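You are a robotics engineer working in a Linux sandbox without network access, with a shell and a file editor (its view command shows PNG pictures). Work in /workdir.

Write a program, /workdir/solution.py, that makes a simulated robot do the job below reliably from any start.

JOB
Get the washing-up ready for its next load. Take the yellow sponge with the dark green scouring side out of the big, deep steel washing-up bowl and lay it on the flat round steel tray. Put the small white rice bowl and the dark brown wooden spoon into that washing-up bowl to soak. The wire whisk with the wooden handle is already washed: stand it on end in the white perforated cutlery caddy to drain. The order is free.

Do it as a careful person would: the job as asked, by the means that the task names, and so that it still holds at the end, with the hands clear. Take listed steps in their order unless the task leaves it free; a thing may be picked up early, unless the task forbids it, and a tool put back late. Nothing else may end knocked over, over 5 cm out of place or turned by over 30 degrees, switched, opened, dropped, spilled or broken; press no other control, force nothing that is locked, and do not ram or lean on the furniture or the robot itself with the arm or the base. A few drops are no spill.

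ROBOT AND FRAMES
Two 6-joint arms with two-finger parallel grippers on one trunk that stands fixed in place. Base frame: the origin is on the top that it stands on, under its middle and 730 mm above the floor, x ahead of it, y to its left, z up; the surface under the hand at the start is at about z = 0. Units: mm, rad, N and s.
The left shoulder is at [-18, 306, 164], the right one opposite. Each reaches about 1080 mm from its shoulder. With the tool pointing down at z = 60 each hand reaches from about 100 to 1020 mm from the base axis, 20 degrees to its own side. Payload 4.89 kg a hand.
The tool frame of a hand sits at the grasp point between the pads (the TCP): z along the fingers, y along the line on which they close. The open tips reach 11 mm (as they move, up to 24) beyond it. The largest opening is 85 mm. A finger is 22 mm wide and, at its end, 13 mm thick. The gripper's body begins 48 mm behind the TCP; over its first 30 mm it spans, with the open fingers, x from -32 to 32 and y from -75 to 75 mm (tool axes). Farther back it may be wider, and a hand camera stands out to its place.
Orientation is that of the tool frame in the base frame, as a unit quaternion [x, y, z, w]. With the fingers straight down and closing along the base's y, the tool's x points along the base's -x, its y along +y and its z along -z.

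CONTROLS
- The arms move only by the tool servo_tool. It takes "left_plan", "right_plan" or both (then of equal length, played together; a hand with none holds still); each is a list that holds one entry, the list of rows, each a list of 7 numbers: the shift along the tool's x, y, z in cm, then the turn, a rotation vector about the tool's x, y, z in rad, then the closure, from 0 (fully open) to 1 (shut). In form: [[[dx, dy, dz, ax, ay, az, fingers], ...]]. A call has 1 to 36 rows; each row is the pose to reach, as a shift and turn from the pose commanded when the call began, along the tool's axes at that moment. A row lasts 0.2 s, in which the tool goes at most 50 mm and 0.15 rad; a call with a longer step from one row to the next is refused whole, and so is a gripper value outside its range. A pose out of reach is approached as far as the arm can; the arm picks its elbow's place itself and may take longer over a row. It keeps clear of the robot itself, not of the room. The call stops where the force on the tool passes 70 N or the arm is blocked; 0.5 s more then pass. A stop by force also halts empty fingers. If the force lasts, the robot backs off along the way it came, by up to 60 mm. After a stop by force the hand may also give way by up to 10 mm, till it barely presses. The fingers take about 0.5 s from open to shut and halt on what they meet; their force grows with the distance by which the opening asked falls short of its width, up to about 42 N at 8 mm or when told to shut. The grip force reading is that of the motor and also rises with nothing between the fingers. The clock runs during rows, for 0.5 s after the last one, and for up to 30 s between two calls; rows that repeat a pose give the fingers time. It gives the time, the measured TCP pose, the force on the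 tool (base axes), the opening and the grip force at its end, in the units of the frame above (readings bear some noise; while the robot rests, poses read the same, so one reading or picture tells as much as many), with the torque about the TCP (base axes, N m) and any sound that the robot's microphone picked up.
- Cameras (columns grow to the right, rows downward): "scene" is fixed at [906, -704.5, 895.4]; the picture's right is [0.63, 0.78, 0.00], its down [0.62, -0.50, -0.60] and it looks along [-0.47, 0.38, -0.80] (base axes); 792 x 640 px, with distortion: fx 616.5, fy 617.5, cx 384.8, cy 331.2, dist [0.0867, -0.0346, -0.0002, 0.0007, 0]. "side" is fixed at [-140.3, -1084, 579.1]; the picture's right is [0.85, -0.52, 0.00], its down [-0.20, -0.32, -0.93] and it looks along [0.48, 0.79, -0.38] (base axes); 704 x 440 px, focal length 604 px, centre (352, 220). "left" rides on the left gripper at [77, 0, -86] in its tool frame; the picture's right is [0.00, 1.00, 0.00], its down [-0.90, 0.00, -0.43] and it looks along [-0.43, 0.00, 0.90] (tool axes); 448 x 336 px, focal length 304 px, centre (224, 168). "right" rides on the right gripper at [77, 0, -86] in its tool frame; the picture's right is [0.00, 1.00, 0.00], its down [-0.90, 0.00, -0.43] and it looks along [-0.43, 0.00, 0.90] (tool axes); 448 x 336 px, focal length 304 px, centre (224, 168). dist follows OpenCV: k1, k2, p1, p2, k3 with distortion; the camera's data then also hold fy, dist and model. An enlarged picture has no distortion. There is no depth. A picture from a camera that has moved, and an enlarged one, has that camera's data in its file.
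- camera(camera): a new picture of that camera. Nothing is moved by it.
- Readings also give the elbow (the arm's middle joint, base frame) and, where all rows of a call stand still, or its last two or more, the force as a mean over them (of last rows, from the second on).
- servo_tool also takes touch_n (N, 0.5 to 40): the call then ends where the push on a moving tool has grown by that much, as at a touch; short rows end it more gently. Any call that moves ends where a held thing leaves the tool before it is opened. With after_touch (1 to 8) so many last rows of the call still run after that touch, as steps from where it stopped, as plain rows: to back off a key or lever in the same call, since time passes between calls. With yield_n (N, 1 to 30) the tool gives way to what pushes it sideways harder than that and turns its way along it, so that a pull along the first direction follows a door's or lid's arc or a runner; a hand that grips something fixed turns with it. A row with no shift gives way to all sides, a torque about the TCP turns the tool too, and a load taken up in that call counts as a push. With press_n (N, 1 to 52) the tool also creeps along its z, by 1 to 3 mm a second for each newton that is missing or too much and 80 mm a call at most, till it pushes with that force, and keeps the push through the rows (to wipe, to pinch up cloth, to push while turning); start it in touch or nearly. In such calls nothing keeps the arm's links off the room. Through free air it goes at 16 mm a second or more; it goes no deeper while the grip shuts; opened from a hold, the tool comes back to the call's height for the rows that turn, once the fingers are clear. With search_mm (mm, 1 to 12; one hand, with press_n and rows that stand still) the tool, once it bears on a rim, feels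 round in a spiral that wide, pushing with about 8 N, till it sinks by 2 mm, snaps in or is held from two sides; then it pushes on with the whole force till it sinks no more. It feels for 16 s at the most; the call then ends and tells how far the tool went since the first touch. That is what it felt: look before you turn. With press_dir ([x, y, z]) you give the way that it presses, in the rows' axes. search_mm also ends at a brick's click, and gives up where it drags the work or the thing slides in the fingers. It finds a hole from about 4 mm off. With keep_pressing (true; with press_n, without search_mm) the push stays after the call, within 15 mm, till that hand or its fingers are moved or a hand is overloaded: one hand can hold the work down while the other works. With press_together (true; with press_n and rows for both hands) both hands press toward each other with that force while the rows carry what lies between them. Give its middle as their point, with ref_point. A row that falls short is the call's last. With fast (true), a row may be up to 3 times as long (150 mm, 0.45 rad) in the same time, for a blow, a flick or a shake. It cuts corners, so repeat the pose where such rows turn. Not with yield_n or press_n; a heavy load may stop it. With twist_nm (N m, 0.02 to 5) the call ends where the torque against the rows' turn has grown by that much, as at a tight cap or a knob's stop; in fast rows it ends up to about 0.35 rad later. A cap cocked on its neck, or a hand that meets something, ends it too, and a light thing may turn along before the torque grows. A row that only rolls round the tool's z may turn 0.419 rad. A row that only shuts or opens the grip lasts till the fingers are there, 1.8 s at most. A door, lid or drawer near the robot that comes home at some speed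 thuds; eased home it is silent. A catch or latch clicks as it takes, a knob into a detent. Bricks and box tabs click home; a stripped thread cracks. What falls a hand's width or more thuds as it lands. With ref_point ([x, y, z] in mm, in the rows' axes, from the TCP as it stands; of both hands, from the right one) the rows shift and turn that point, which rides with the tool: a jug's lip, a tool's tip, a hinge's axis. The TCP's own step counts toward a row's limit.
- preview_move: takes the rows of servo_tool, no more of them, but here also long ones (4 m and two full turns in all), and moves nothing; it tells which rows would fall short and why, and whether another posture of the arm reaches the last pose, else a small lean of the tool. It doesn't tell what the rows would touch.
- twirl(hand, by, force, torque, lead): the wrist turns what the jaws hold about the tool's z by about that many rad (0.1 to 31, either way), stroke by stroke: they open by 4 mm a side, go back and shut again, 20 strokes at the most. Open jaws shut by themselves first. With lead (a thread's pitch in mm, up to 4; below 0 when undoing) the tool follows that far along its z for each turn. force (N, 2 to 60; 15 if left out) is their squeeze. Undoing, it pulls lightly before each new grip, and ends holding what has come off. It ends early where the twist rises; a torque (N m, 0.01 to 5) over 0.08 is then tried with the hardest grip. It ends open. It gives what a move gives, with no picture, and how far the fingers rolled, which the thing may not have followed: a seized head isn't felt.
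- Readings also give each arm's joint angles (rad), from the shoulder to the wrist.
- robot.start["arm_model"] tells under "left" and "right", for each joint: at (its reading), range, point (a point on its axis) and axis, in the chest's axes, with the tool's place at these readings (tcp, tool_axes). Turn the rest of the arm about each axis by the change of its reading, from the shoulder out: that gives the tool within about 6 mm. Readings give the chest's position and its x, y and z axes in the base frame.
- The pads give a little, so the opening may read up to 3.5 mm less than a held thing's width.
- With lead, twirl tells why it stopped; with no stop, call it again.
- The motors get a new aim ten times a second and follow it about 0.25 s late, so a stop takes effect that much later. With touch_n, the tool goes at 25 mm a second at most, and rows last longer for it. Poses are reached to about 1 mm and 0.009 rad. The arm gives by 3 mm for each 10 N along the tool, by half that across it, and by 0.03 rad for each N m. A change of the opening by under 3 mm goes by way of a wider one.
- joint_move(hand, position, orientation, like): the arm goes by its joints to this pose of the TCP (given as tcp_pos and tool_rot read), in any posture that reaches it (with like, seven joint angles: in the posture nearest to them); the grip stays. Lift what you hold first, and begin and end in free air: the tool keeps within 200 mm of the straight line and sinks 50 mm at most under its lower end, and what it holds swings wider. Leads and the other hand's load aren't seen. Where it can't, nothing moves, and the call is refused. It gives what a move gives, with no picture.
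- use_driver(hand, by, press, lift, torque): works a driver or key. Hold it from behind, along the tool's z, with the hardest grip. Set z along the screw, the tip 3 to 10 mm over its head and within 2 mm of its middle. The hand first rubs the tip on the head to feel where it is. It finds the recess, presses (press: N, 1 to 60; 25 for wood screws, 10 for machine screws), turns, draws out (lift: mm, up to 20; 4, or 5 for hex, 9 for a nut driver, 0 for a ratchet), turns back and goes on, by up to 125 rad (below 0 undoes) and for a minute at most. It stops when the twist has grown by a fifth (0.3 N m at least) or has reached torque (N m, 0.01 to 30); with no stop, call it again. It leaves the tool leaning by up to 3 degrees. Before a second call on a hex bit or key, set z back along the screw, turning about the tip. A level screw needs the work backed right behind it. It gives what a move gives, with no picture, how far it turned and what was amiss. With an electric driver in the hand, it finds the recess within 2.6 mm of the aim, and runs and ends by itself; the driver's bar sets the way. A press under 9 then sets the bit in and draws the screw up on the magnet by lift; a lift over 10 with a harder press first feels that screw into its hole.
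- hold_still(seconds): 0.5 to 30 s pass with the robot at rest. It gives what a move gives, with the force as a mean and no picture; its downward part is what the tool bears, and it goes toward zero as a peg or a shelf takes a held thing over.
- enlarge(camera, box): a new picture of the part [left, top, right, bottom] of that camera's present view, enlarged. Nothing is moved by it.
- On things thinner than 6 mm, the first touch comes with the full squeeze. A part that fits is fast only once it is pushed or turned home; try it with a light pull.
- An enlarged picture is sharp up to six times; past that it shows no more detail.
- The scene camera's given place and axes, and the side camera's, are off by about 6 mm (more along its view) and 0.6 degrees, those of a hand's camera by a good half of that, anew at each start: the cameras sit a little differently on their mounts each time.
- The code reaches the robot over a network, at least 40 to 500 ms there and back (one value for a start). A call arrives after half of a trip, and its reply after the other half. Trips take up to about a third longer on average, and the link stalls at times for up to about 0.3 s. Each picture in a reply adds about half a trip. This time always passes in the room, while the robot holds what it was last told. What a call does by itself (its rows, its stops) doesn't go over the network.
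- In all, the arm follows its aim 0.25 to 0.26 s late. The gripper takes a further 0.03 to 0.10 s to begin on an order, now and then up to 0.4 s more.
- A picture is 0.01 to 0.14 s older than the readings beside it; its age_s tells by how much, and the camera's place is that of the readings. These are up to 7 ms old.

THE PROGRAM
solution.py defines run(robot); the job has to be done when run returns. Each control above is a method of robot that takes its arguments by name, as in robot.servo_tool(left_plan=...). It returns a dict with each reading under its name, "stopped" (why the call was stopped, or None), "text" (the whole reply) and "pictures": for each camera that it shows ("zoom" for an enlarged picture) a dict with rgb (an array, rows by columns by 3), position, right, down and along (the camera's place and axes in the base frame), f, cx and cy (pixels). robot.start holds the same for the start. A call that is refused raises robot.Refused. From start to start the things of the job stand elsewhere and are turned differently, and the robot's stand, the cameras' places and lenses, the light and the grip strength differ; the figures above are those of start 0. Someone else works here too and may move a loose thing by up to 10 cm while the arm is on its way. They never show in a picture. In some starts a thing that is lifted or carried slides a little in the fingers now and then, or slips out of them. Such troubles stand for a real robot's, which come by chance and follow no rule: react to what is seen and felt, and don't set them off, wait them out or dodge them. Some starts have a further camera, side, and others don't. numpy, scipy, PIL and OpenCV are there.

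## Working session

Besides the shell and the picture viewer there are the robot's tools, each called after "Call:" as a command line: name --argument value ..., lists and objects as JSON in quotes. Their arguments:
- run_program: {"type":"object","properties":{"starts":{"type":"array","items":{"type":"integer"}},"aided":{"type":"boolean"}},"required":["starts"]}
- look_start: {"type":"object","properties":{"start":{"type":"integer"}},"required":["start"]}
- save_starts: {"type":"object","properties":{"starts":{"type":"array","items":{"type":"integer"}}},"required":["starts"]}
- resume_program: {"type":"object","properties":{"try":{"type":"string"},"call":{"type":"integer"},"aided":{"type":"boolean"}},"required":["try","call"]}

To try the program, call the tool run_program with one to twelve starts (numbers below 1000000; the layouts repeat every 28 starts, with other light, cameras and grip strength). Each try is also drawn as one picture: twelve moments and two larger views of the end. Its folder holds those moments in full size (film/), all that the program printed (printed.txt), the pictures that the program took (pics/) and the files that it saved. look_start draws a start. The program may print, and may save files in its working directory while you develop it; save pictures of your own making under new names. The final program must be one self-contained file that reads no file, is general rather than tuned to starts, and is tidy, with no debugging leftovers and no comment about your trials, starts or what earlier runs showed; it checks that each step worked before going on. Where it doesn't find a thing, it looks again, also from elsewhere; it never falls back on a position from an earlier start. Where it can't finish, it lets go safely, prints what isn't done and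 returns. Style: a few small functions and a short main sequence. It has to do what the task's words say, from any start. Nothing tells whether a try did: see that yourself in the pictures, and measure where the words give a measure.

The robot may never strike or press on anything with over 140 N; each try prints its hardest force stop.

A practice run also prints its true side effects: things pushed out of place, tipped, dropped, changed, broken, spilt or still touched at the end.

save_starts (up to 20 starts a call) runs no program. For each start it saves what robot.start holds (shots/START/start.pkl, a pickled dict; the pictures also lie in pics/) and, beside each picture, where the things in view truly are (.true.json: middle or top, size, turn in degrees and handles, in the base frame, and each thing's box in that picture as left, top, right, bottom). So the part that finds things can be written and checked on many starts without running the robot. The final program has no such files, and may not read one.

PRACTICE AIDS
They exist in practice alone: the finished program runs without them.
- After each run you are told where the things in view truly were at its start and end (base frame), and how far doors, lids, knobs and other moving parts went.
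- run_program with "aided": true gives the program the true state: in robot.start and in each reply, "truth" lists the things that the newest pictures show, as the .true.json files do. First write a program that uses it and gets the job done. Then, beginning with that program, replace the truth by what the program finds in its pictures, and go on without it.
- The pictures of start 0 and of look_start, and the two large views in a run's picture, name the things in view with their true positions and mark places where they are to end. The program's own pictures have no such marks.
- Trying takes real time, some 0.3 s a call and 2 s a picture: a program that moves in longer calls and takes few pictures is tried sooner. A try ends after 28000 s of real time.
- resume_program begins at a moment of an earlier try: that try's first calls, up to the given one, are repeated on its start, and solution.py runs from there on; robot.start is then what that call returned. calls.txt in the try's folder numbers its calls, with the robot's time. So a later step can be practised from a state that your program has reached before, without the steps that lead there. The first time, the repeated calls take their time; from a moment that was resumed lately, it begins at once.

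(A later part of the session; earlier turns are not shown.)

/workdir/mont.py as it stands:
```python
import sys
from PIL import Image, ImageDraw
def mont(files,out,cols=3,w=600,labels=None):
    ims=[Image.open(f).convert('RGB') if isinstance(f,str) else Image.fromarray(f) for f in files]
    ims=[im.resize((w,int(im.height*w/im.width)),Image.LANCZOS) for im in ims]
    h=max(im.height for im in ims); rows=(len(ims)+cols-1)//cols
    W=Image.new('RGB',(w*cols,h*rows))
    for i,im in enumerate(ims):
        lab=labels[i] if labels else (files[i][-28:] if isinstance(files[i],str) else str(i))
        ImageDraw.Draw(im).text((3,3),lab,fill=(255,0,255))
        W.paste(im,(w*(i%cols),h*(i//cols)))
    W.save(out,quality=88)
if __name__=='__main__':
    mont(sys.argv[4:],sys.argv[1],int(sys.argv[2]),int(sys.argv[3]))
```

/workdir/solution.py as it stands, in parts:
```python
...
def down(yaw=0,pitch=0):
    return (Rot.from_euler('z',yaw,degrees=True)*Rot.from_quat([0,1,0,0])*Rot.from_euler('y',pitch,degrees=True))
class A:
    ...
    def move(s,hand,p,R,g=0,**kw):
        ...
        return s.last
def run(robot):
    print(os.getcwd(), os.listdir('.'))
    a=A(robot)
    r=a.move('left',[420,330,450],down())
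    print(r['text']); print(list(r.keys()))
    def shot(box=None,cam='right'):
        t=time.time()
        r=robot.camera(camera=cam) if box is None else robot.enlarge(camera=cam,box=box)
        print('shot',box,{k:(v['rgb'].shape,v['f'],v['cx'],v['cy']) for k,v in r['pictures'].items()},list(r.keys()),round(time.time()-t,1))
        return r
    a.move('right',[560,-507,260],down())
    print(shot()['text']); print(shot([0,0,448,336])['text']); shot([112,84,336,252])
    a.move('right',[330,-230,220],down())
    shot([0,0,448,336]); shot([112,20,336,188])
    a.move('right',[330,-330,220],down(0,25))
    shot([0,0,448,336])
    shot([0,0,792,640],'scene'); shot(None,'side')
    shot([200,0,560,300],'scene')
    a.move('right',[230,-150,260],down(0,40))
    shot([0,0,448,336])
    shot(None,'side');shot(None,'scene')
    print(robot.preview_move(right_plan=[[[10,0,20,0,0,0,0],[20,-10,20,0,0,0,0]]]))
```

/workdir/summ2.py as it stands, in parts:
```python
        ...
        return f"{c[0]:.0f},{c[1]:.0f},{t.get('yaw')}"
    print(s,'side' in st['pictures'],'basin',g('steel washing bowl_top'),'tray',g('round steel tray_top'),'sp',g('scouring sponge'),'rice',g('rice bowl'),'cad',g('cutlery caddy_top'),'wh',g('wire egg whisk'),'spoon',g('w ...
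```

View /workdir/pics/a.jpg

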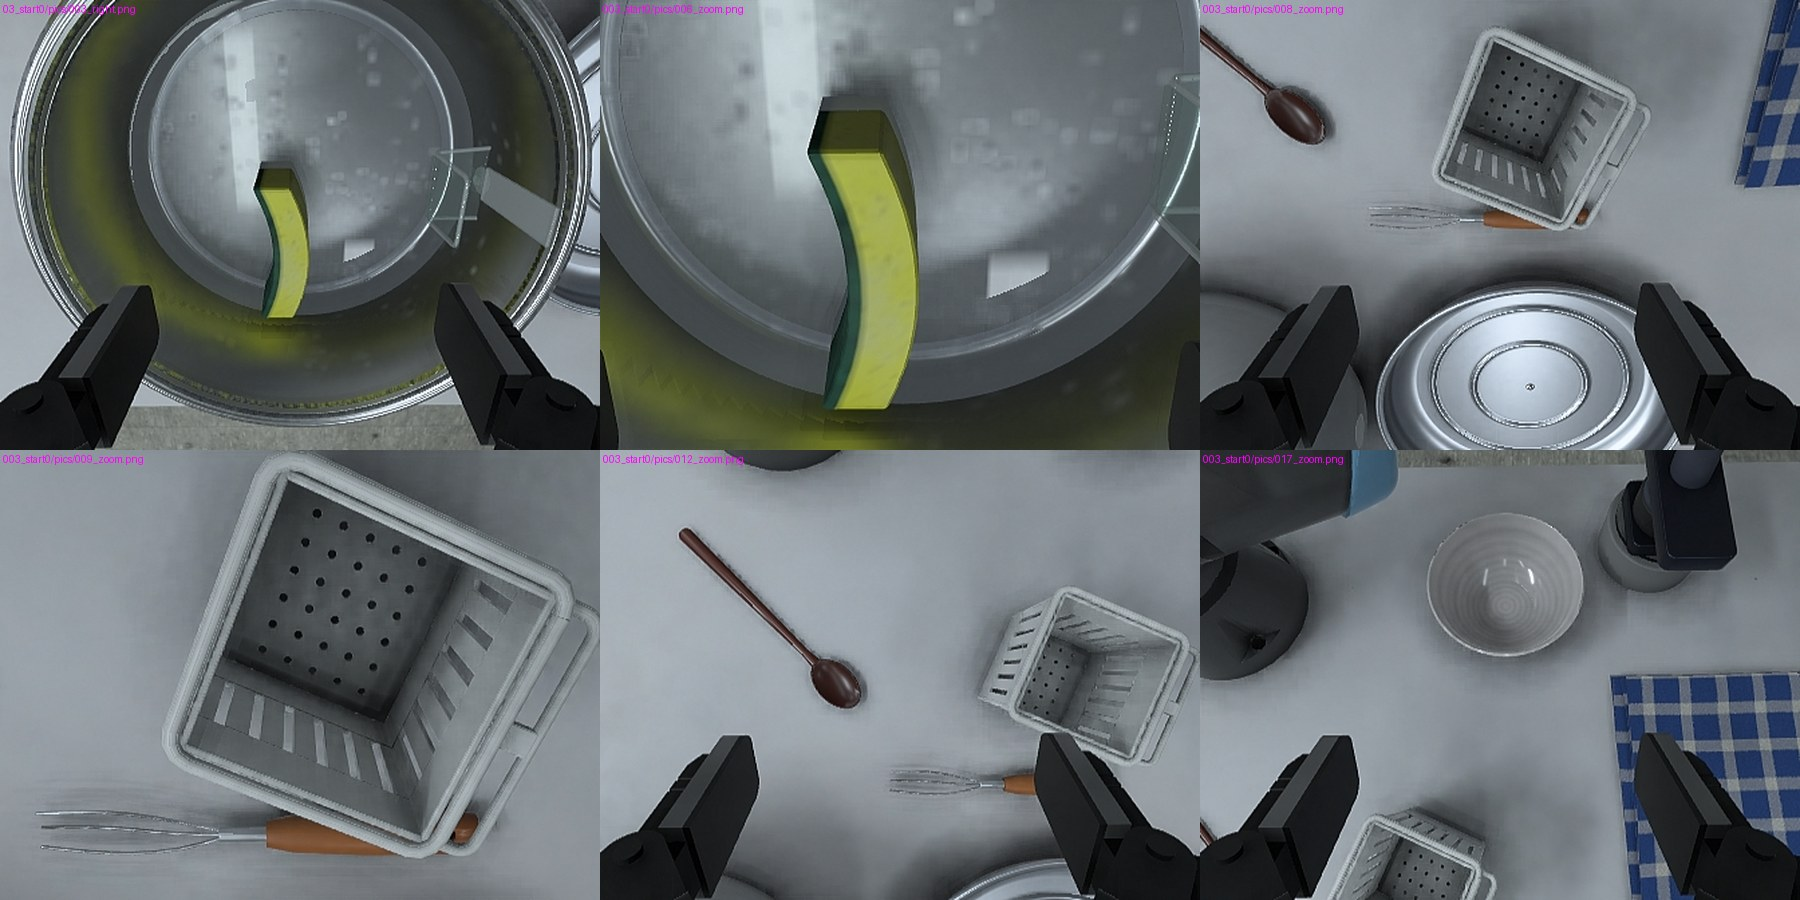

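View /workdir/pics/b.jpg

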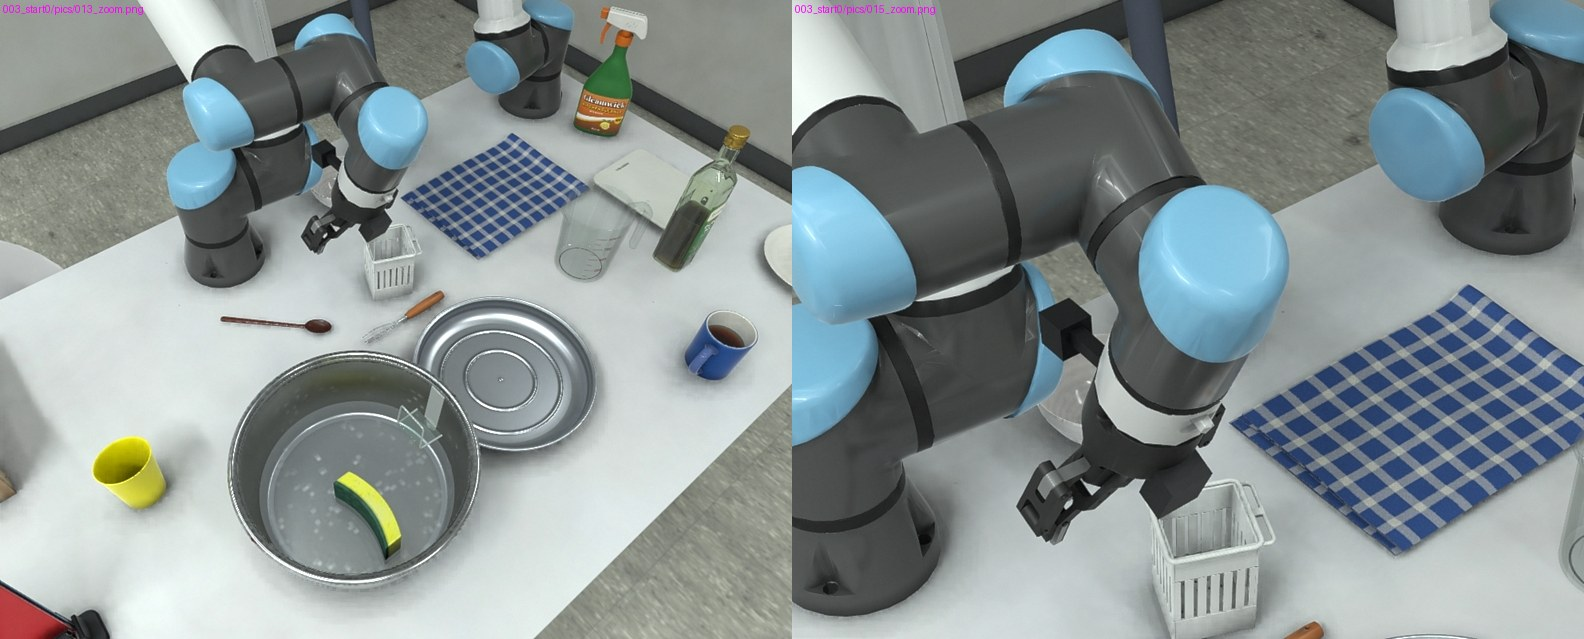

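```bash
cd /workdir; cat > dev.py <<'E'
import json,pickle,glob,numpy as np,cv2
from PIL import Image
def load(png):
    c=json.load(open(png.replace('.png','.json')))
    c={k:(np.array(v) if isinstance(v,list) else v) for k,v in c.items()}
    c['rgb']=np.array(Image.open(png).convert('RGB')); return c
def start(s): return pickle.load(open(f'/workdir/shots/{s}/start.pkl','rb'))
def proj(c,P):
    d=np.asarray(P,float)-c['position']; z=d@c['along']; x=d@c['right']/z; y=d@c['down']/z
    if 'dist' in c:
        k1,k2,p1,p2,k3=c['dist'][:5]; r=x*x+y*y; g=1+k1*r+k2*r*r+k3*r**3
        x,y=x*g+2*p1*x*y+p2*(r+2*x*x),y*g+p1*(r+2*y*y)+2*p2*x*y
    return np.stack([c['cx']+c['f']*x,c['cy']+c.get('fy',c['f'])*y],-1)
def ray(c,u,v):
    x=(u-c['cx'])/c['f']; y=(v-c['cy'])/c.get('fy',c['f'])
    if 'dist' in c: x,y=cv2.undistortPoints(np.array([[[x,y]]],float),np.eye(3),np.array(c['dist'],float))[0,0]
    return c['along']+x*c['right']+y*c['down']
def onz(c,u,v,z):
    d=ray(c,u,v); return c['position']+d*(z-c['position'][2])/d[2]
def rect(c,o,ex,ey,w,h,res=1.0):
    a,b=np.meshgrid(np.arange(0,w,res),np.arange(0,h,res))
    P=np.array(o)+a[...,None]*np.array(ex)+b[...,None]*np.array(ey)
    uv=(proj(c,P)-0.5).astype(np.float32)
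    return cv2.remap(c['rgb'],uv[...,0],uv[...,1],cv2.INTER_CUBIC)
def grid(im,res,step=50,o=(0,0),s=(1,1)):
    im=im.copy(); n=int(step/res)
    for i in range(0,im.shape[1],n):
        im[::3,i]=(255,0,0); cv2.putText(im,str(int(o[0]+s[0]*i*res)),(i+2,10),0,.35,(255,255,0),1)
    for i in range(0,im.shape[0],n):
        im[i,::3]=(255,0,0); cv2.putText(im,str(int(o[1]+s[1]*i*res)),(2,i+10),0,.35,(255,255,0),1)
    return im
def truth(s):
    d={}
    for f in sorted(glob.glob(f'/workdir/shots/{s}/pics/*.true.json')):
        for t in json.load(open(f))['things']:
            d[t['name']+('_top' if 'top' in t else '')]=t
    return d
E
python3 - <<'E'
from dev import *
from mont import mont
ims=[];L=[]
for s in (22,6,9):
    c=start(s)['pictures']['scene']
    ims.append(grid(rect(c,(0,-200,700),(0,1,0),(0,0,-1),400,750),1,50,(-200,700),(1,-1)));L.append(f'{s} x=0')
for s in (13,17):
    c=start(s)['pictures']['scene']
    ims.append(grid(rect(c,(-200,0,700),(1,0,0),(0,0,-1),400,750),1,50,(-200,700),(1,-1)));L.append(f'{s} y=0')
for s in (0,1,2,3,4):
    c=start(s)['pictures']['side']; print(c['position'])
    ims.append(grid(rect(c,(-200,0,700),(1,0,0),(0,0,-1),400,750),1,50,(-200,700),(1,-1)));L.append(f'{s} side y=0')
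mont(ims,'pics/a.jpg',5,400,['      '+l for l in L])
E
```

```text
[ -140.3 -1084.    579.1]
[ 859.2 -941.6  576.1]
[974.5 341.6 601.8]
[  801.  -1049.1   524.4]
[  728.  -1086.7   507.8]
```

View /workdir/pics/a.jpg

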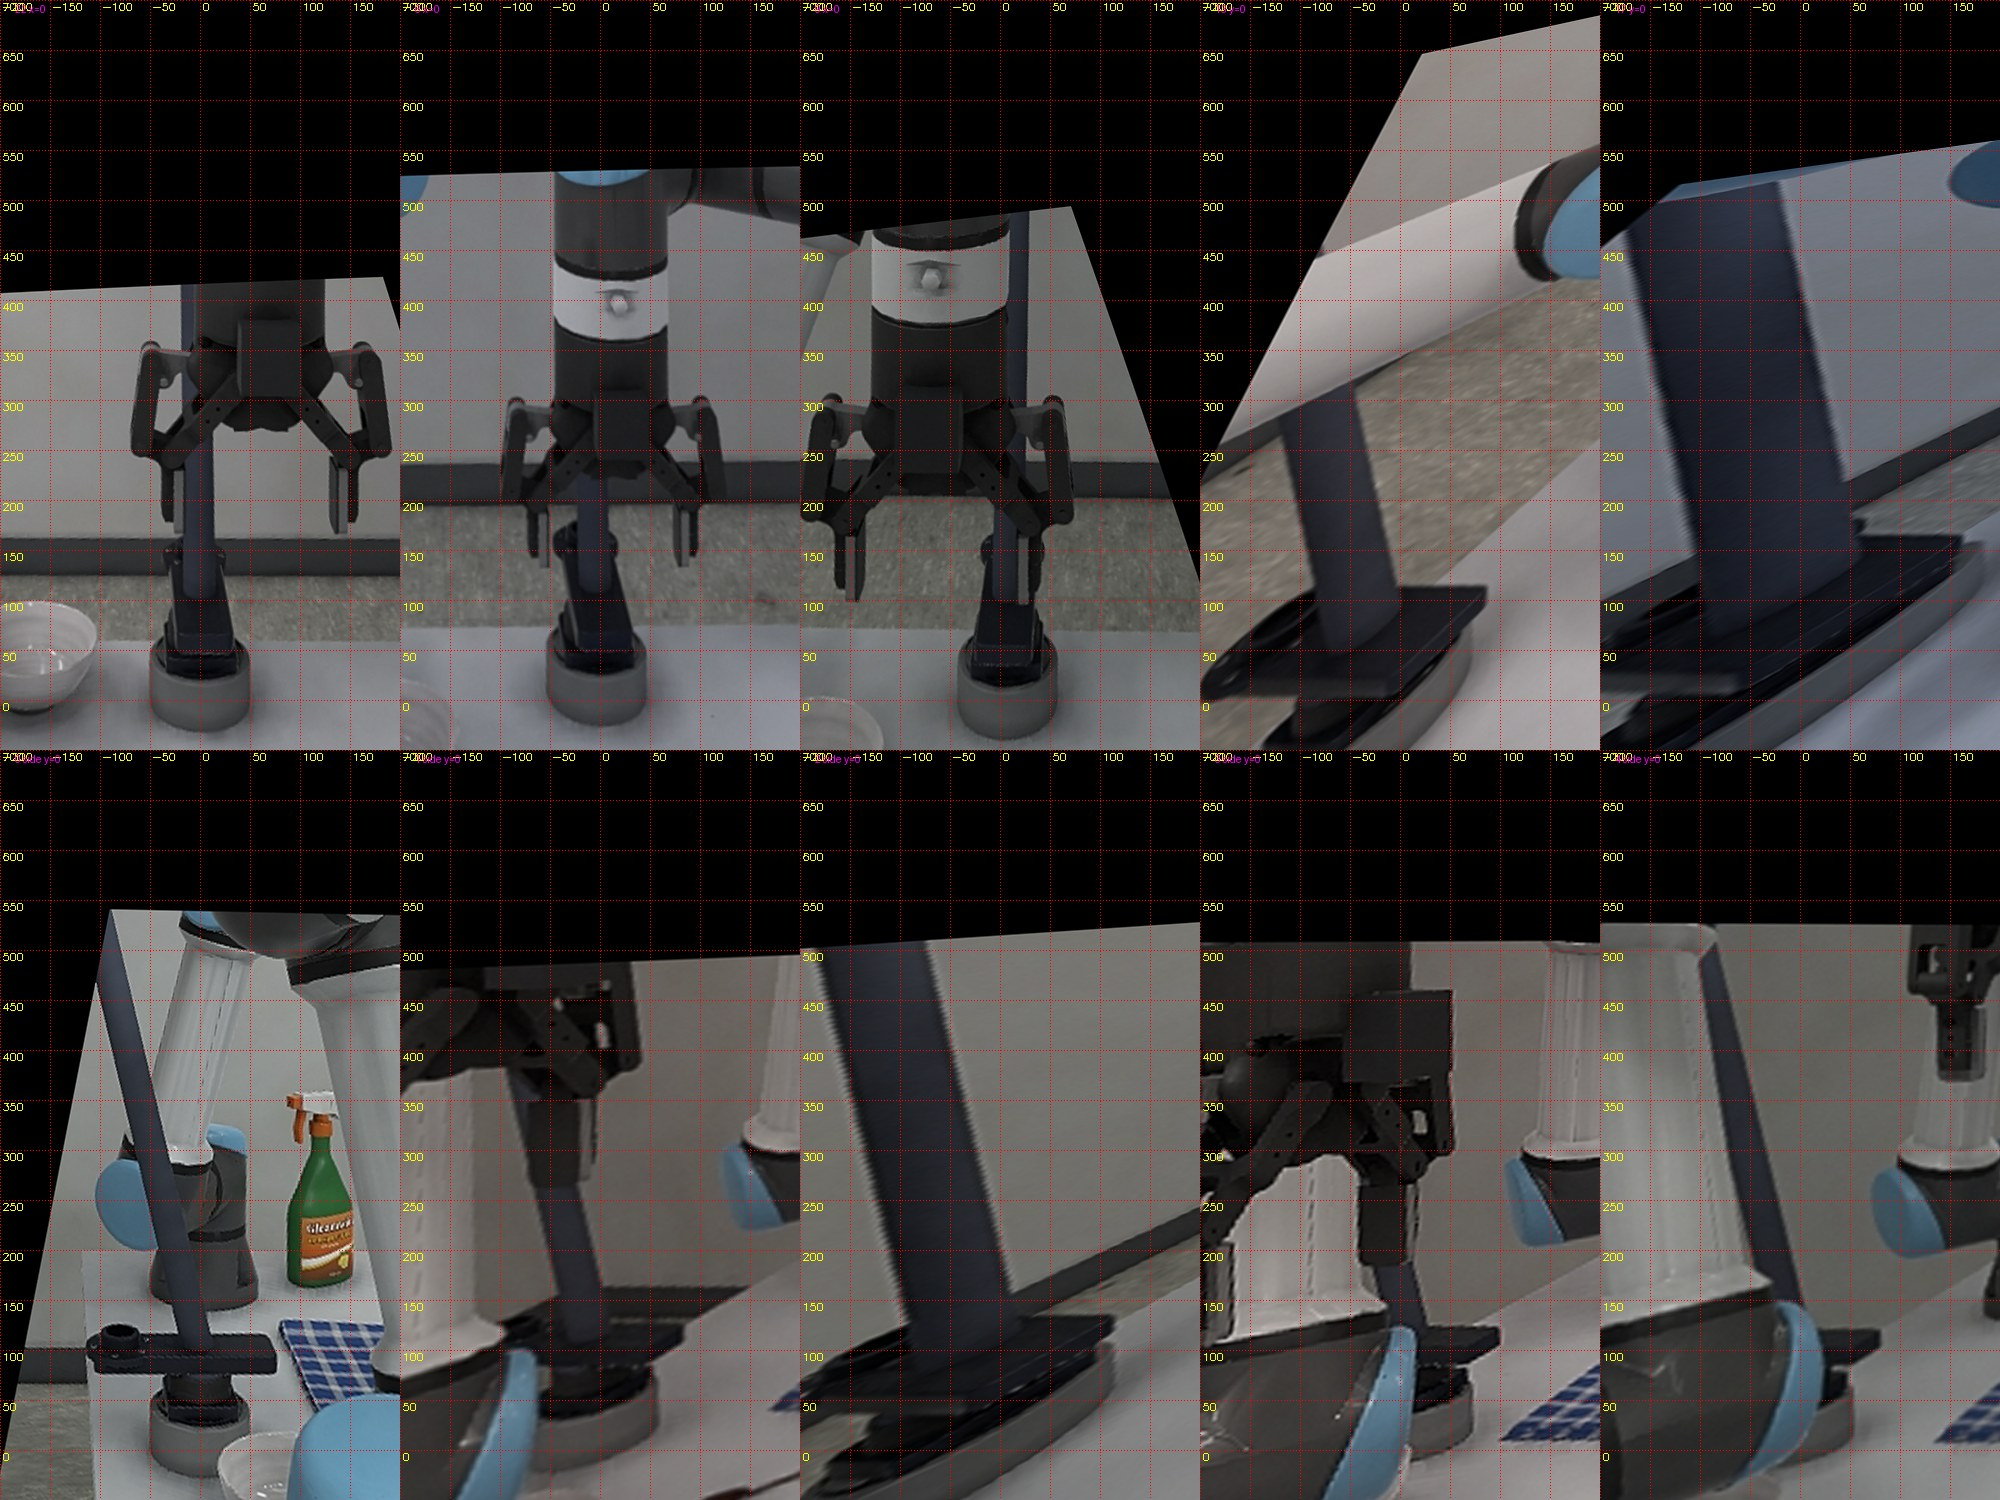

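```bash
cd /workdir; python3 - <<'E'
s=open('solution.py').read()
s=s[:s.index('def run(')]+'''
def box(c,P,half):
    d=np.array(P)-c['position']; z=d@c['along']; u=c['cx']+c['f']*(d@c['right'])/z; v=c['cy']+c['f']*(d@c['down'])/z
    h=half*c['f']/z; H,W=c['rgb'].shape[:2]; w=h*W/H
    u=np.clip(u,w,W-w); v=np.clip(v,h,H-h)
    return [int(u-w),int(v-h),int(u+w),int(v+h)]
def run(robot):
    a=A(robot); sc=robot.start['pictures']['scene']
    a.move('left',[420,330,450],down())
    P=np.array([560,-150,200.]); ray=P+[-60,0,80]-sc['position']; ray/=np.linalg.norm(ray)
    z=np.array([0,0,-1.]); z-=ray*(z@ray); z/=np.linalg.norm(z)
    log=[]
    for x in (ray,np.cross(ray,z)):
        R=Rot.from_matrix(np.array([x,np.cross(z,x),z]).T)
        a.move('right',P+[0,0,100],R)
        for g in (0,.6,1):
            a.move('right',P,R,g); r=a.move('right',P,R,g)
            c=robot.enlarge(camera='scene',box=box(sc,P-z*90,130))['pictures']['zoom']
            log.append((c,r['right_tcp_pos'],r['right_tool_rot'],r['right_finger_gap'])); print(g,r['right_finger_gap'],r['right_gripper_force'])
    pickle.dump(log,open('grip.pkl','wb'))
    for g in (.1,.2,.3,.4,.5,.6,.7,.8,.9,1):
        r=a.move('right',P,R,g); print(g,r['right_finger_gap'],r['right_gripper_force'])
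    a.move('right',[500,-650,400],down(),0)
    for P,h in (([-5,-169,30],70),([359,-324,50],80),([375,-120,9],80),([229,-296,4],90),([595,-407,60],170),([585,-100,20],150)):
        robot.enlarge(camera='scene',box=box(sc,P,h))
    for P,zz,h in (([595,-407,0],330,190),([585,-100,0],330,170),([375,-120,9],260,75),([359,-324,100],330,60),([229,-296,4],300,110)):
        R=down(0,25.5); pos=np.array([P[0],P[1],zz+0.])-R.apply([77,0,-86])
        a.move('right',[pos[0],pos[1],300],R); a.move('right',pos,R)
        c=robot.camera(camera='right')['pictures']['right']
        robot.enlarge(camera='right',box=box(c,P,min(h,.5*(zz-P[2]))))
        a.move('right',[pos[0],pos[1],300],R)
'''
open('solution.py','w').write(s)
E
```

```text
(no output)
```

Call:
run_program --starts '[22]'

```text
start 22: the program ran to its end; ended at 83 s after 63 calls; force stops 0; side effects: none; picture: runs/004_start22/film.png
truly, at the start (base frame, mm): scouring sponge middle [645.0, -421.0, 41.0]; round steel tray top [585.0, -100.0, 3.0], turned -90.0 degrees; rice bowl middle [-5.0, -169.0, 31.0], turned 127.0 degrees; steel washing bowl top [595.0, -427.0, 3.0], turned -90.0 degrees; wooden eating spoon middle [229.0, -296.0, 4.0], turned -85.0 degrees; wire egg whisk middle [375.0, -120.0, 9.0], turned -71.0 degrees; cutlery caddy top [359.0, -324.0, 2.0], turned 122.0 degrees; lid middle [595.0, 355.0, 282.0], turned 90.0 degrees; cutlery caddy middle [356.0, -320.0, 54.0], turned 121.0 degrees; measuring jug middle [500.0, 220.0, 73.0], turned 60.0 degrees; plastic cup middle [400.0, -650.0, 56.0], turned -90.0 degrees; round steel tray middle [585.0, -100.0, 20.0], turned -90.0 degrees; steel washing bowl middle [595.0, -407.0, 69.0], turned -90.0 degrees
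truly, at the end (base frame, mm): scouring sponge middle [645.0, -421.0, 41.0]; round steel tray top [585.0, -100.0, 3.0], turned -90.0 degrees; rice bowl middle [-5.0, -169.0, 31.0], turned 127.0 degrees; wooden eating spoon middle [229.0, -296.0, 4.0], turned -85.0 degrees; wire egg whisk middle [375.0, -120.0, 9.0], turned -71.0 degrees; cutlery caddy top [359.0, -324.0, 2.0], turned 122.0 degrees; lid middle [595.0, 355.0, 282.0], turned 90.0 degrees; cutlery caddy middle [356.0, -320.0, 54.0], turned 121.0 degrees; olive oil bottle middle [595.0, 355.0, 144.0], turned 90.0 degrees; measuring jug middle [500.0, 220.0, 73.0], turned 60.0 degrees; steel washing bowl middle [595.0, -407.0, 69.0], turned -90.0 degrees
None [] 1.5
move right [ 560. -150.  200.] -> [559.8, -150.4, 199.9] None [] 1.0
1 0.0 25.8
move right [ 560. -150.  200.] -> [559.4, -149.2, 199.9] None [] 1.7
0.1 77.1 0.1
move right [ 560. -150.  200.] -> [560.7, -149.8, 199.9] None [] 2.1
0.2 68.4 0.0
move right [ 560. -150.  200.] -> [559.7, -150.3, 199.9] None [] 1.2
0.3 59.4 0.0
move right [ 560. -150.  200.] -> [559.9, -150.3, 200.6] None [] 1.2
0.4 51.2 0.0
move right [ 560. -150.  200.] -> [560.7, -150.4, 199.7] None [] 0.9
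0.5 42.4 0.1
move right [ 560. -150.  200.] -> [559.1, -149.5, 200.1] None [] 2.0
0.6 34.5 0.0
move right [ 560. -150.  200.] -> [560.1, -149.4, 200.0] None [] 1.2
0.7 25.0 0.1
move right [ 560. -150.  200.] -> [560.5, -151.1, 200.3] None [] 1.4
0.8 17.1 0.1
move right [ 560. -150.  200.] -> [560.2, -150.0, 200.4] None [] 1.2
0.9 8.6 0.2
move right [ 560. -150.  200.] -> [559.3, -149.9, 199.8] None [] 2.2
1 0.0 28.4
move right [500, -650, 400] -> [498.4, -649.6, 399.6] None [] 3.0
move right [np.float64(627.4751125694258), np.float64(-407.0), 300] -> [626.9, -406.8, 299.8] None [] 2.5
move right [ 627.47511257 -407.          219.22831109] -> [629.4, -406.1, 220.2] None [] 2.6
move right [np.float64(627.4751125694258), np.float64(-407.0), 300] -> [628.1, -405.8, 301.1] None [] 1.1
move right [np.float64(617.4751125694258), np.float64(-100.0), 300] -> [618.6, -102.2, 299.9] None [] 2.3
move right [ 617.47511257 -100.          219.22831109] -> [617.2, -102.0, 219.9] None [] 2.2
move right [np.float64(617.4751125694258), np.float64(-100.0), 300] -> [616.2, -100.3, 299.6] None [] 1.6
move right [np.float64(407.4751125694259), np.float64(-120.0), 300] -> [405.5, -115.9, 297.9] None [] 1.6
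move right [ 407.47511257 -120.          149.22831109] -> [410.6, -121.9, 151.2] None [] 2.1
move right [np.float64(407.4751125694259), np.float64(-120.0), 300] -> [408.4, -120.1, 299.6] None [] 1.4
move right [np.float64(391.4751125694259), np.float64(-324.0), 300] -> [389.7, -323.2, 301.2] None [] 1.6
move right [ 391.47511257 -324.          219.22831109] -> [392.3, -323.2, 219.1] None [] 2.2
move right [np.float64(391.4751125694259), np.float64(-324.0), 300] -> [391.9, -324.2, 299.3] None [] 1.3
move right [np.float64(261.4751125694259), np.float64(-296.0), 300] -> [259.9, -295.8, 300.8] None [] 1.3
move right [ 261.47511257 -296.          189.22831109] -> [261.3, -296.3, 188.6] None [] 2.0
move right [np.float64(261.4751125694259), np.float64(-296.0), 300] -> [261.4, -296.5, 299.4] None [] 1.5
```

```bash
cd /workdir; python3 - <<'E'
from dev import *
from mont import mont
from scipy.spatial.transform import Rotation as Rot
log=pickle.load(open('runs/004_start22/grip.pkl','rb'))
ims=[]
for i,(c,p,q,g) in enumerate(log):
    R=Rot.from_quat(q).as_matrix(); ex=R[:,1] if i<3 else R[:,0]; ez=R[:,2]
    ims.append(grid(rect(c,np.array(p)-ex*120-ez*200,ex,ez,240,240,.5),.5,20,(-120,-200)))
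mont(ims,'pics/a.jpg',3,480,['']*6)
import glob
fs=sorted(glob.glob('runs/004_start22/pics/*zoom.png')); print(fs[6:])
mont(fs[6:12],'pics/b.jpg',3,560)
E
```

```text
['runs/004_start22/pics/041_zoom.png', 'runs/004_start22/pics/042_zoom.png', 'runs/004_start22/pics/043_zoom.png', 'runs/004_start22/pics/044_zoom.png', 'runs/004_start22/pics/045_zoom.png', 'runs/004_start22/pics/046_zoom.png', 'runs/004_start22/pics/051_zoom.png', 'runs/004_start22/pics/057_zoom.png', 'runs/004_start22/pics/063_zoom.png', 'runs/004_start22/pics/069_zoom.png', 'runs/004_start22/pics/075_zoom.png']
```

View /workdir/pics/a.jpg

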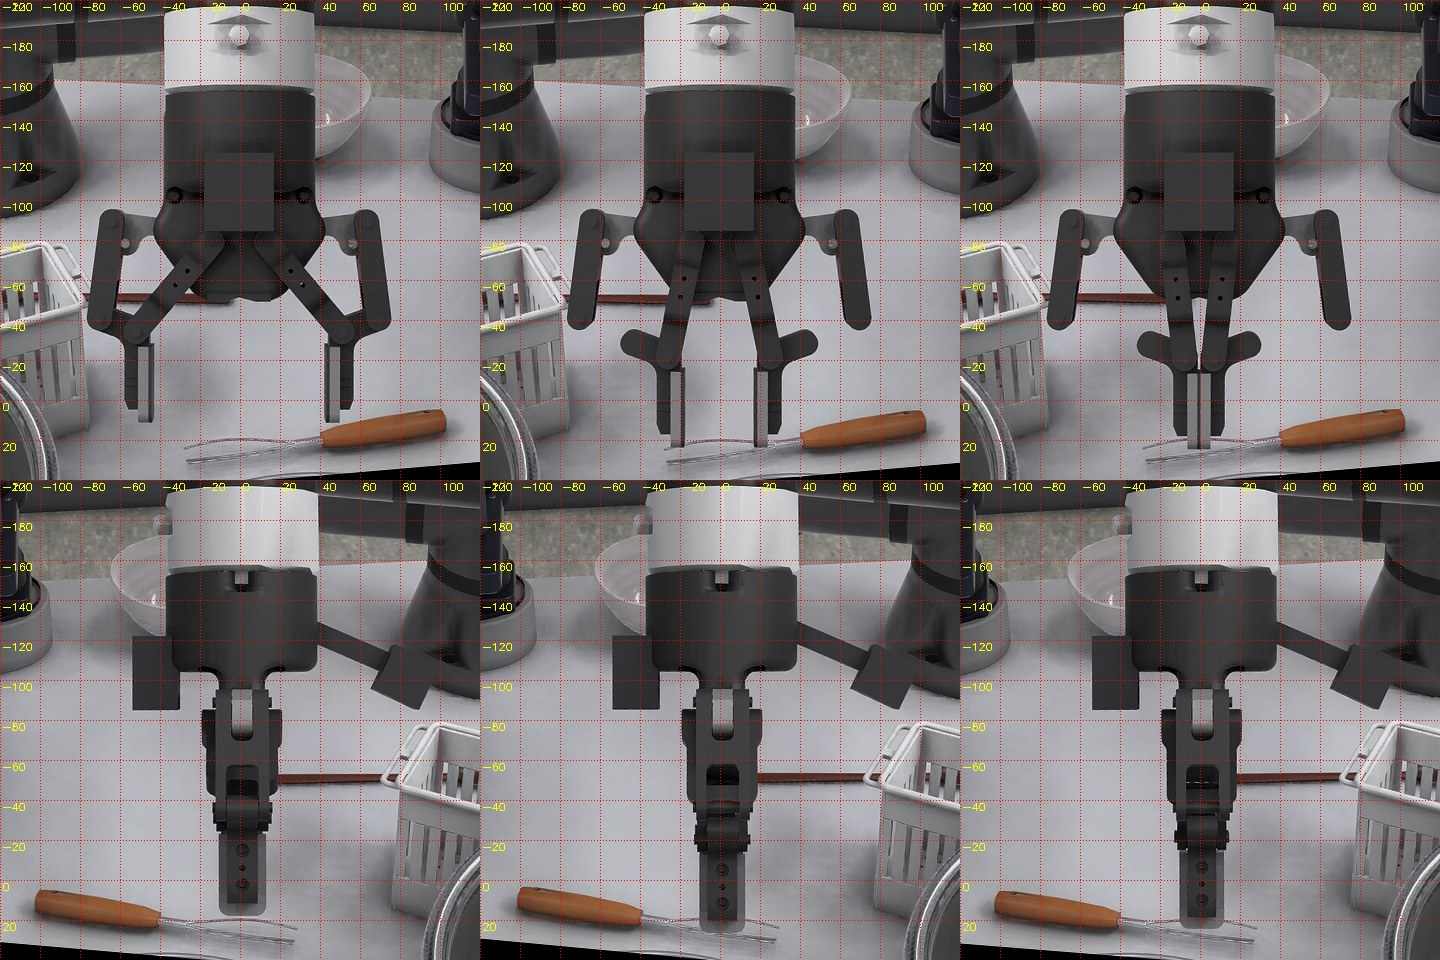

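View /workdir/pics/b.jpg

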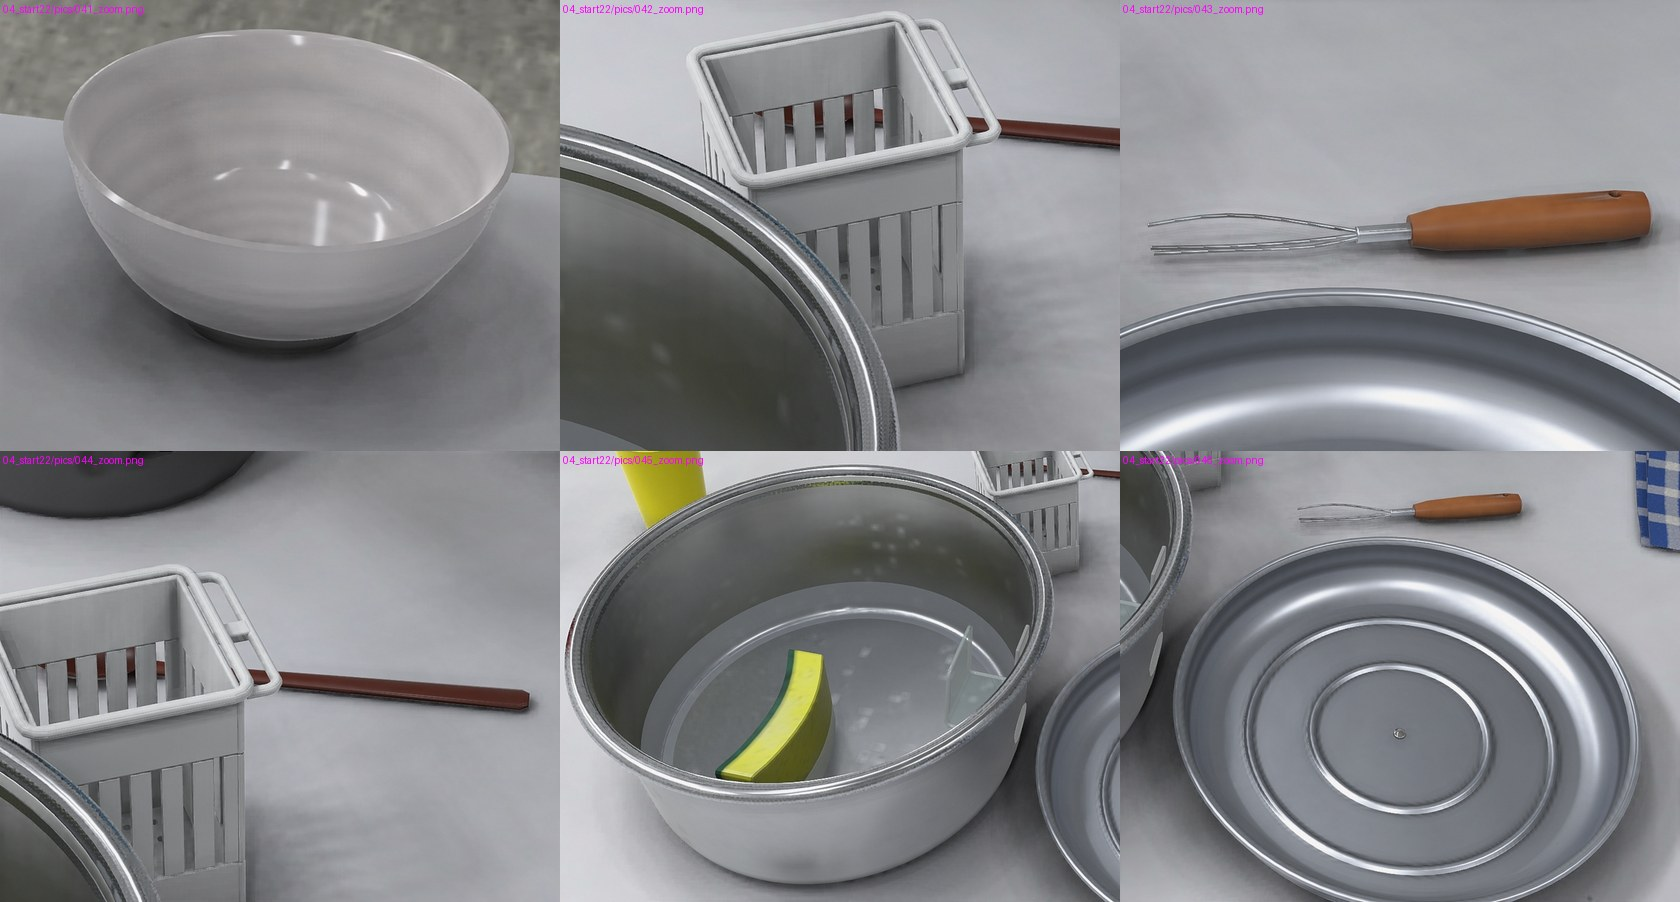

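```bash
cd /workdir; python3 - <<'E'
from dev import *
from mont import mont
P='runs/004_start22/pics/'
def top(f,cx,cy,z,h,res,step,yaw=0):
    c=load(P+f); a=np.radians(yaw); ex=np.array([np.cos(a),np.sin(a),0]); ey=np.array([np.sin(a),-np.cos(a),0])
    return grid(rect(c,np.array([cx,cy,z])-ex*h-ey*h,ex,ey,2*h,2*h,res),res,step,(-h,h),(1,-1))
ims=[top('050_right.png',595,-407,5,160,.5,20),top('050_right.png',595,-407,137,180,.5625,22.5),top('056_right.png',585,-100,40,160,.5,20),
top('063_zoom.png',375,-120,9,100,.3125,10,-71),top('069_zoom.png',359,-324,105,60,.1875,7.5,122),top('075_zoom.png',229,-296,4,110,.34375,11,-85)]
mont(ims,'pics/a.jpg',3,640,['']*6)
E
```

```text
(no output)
```

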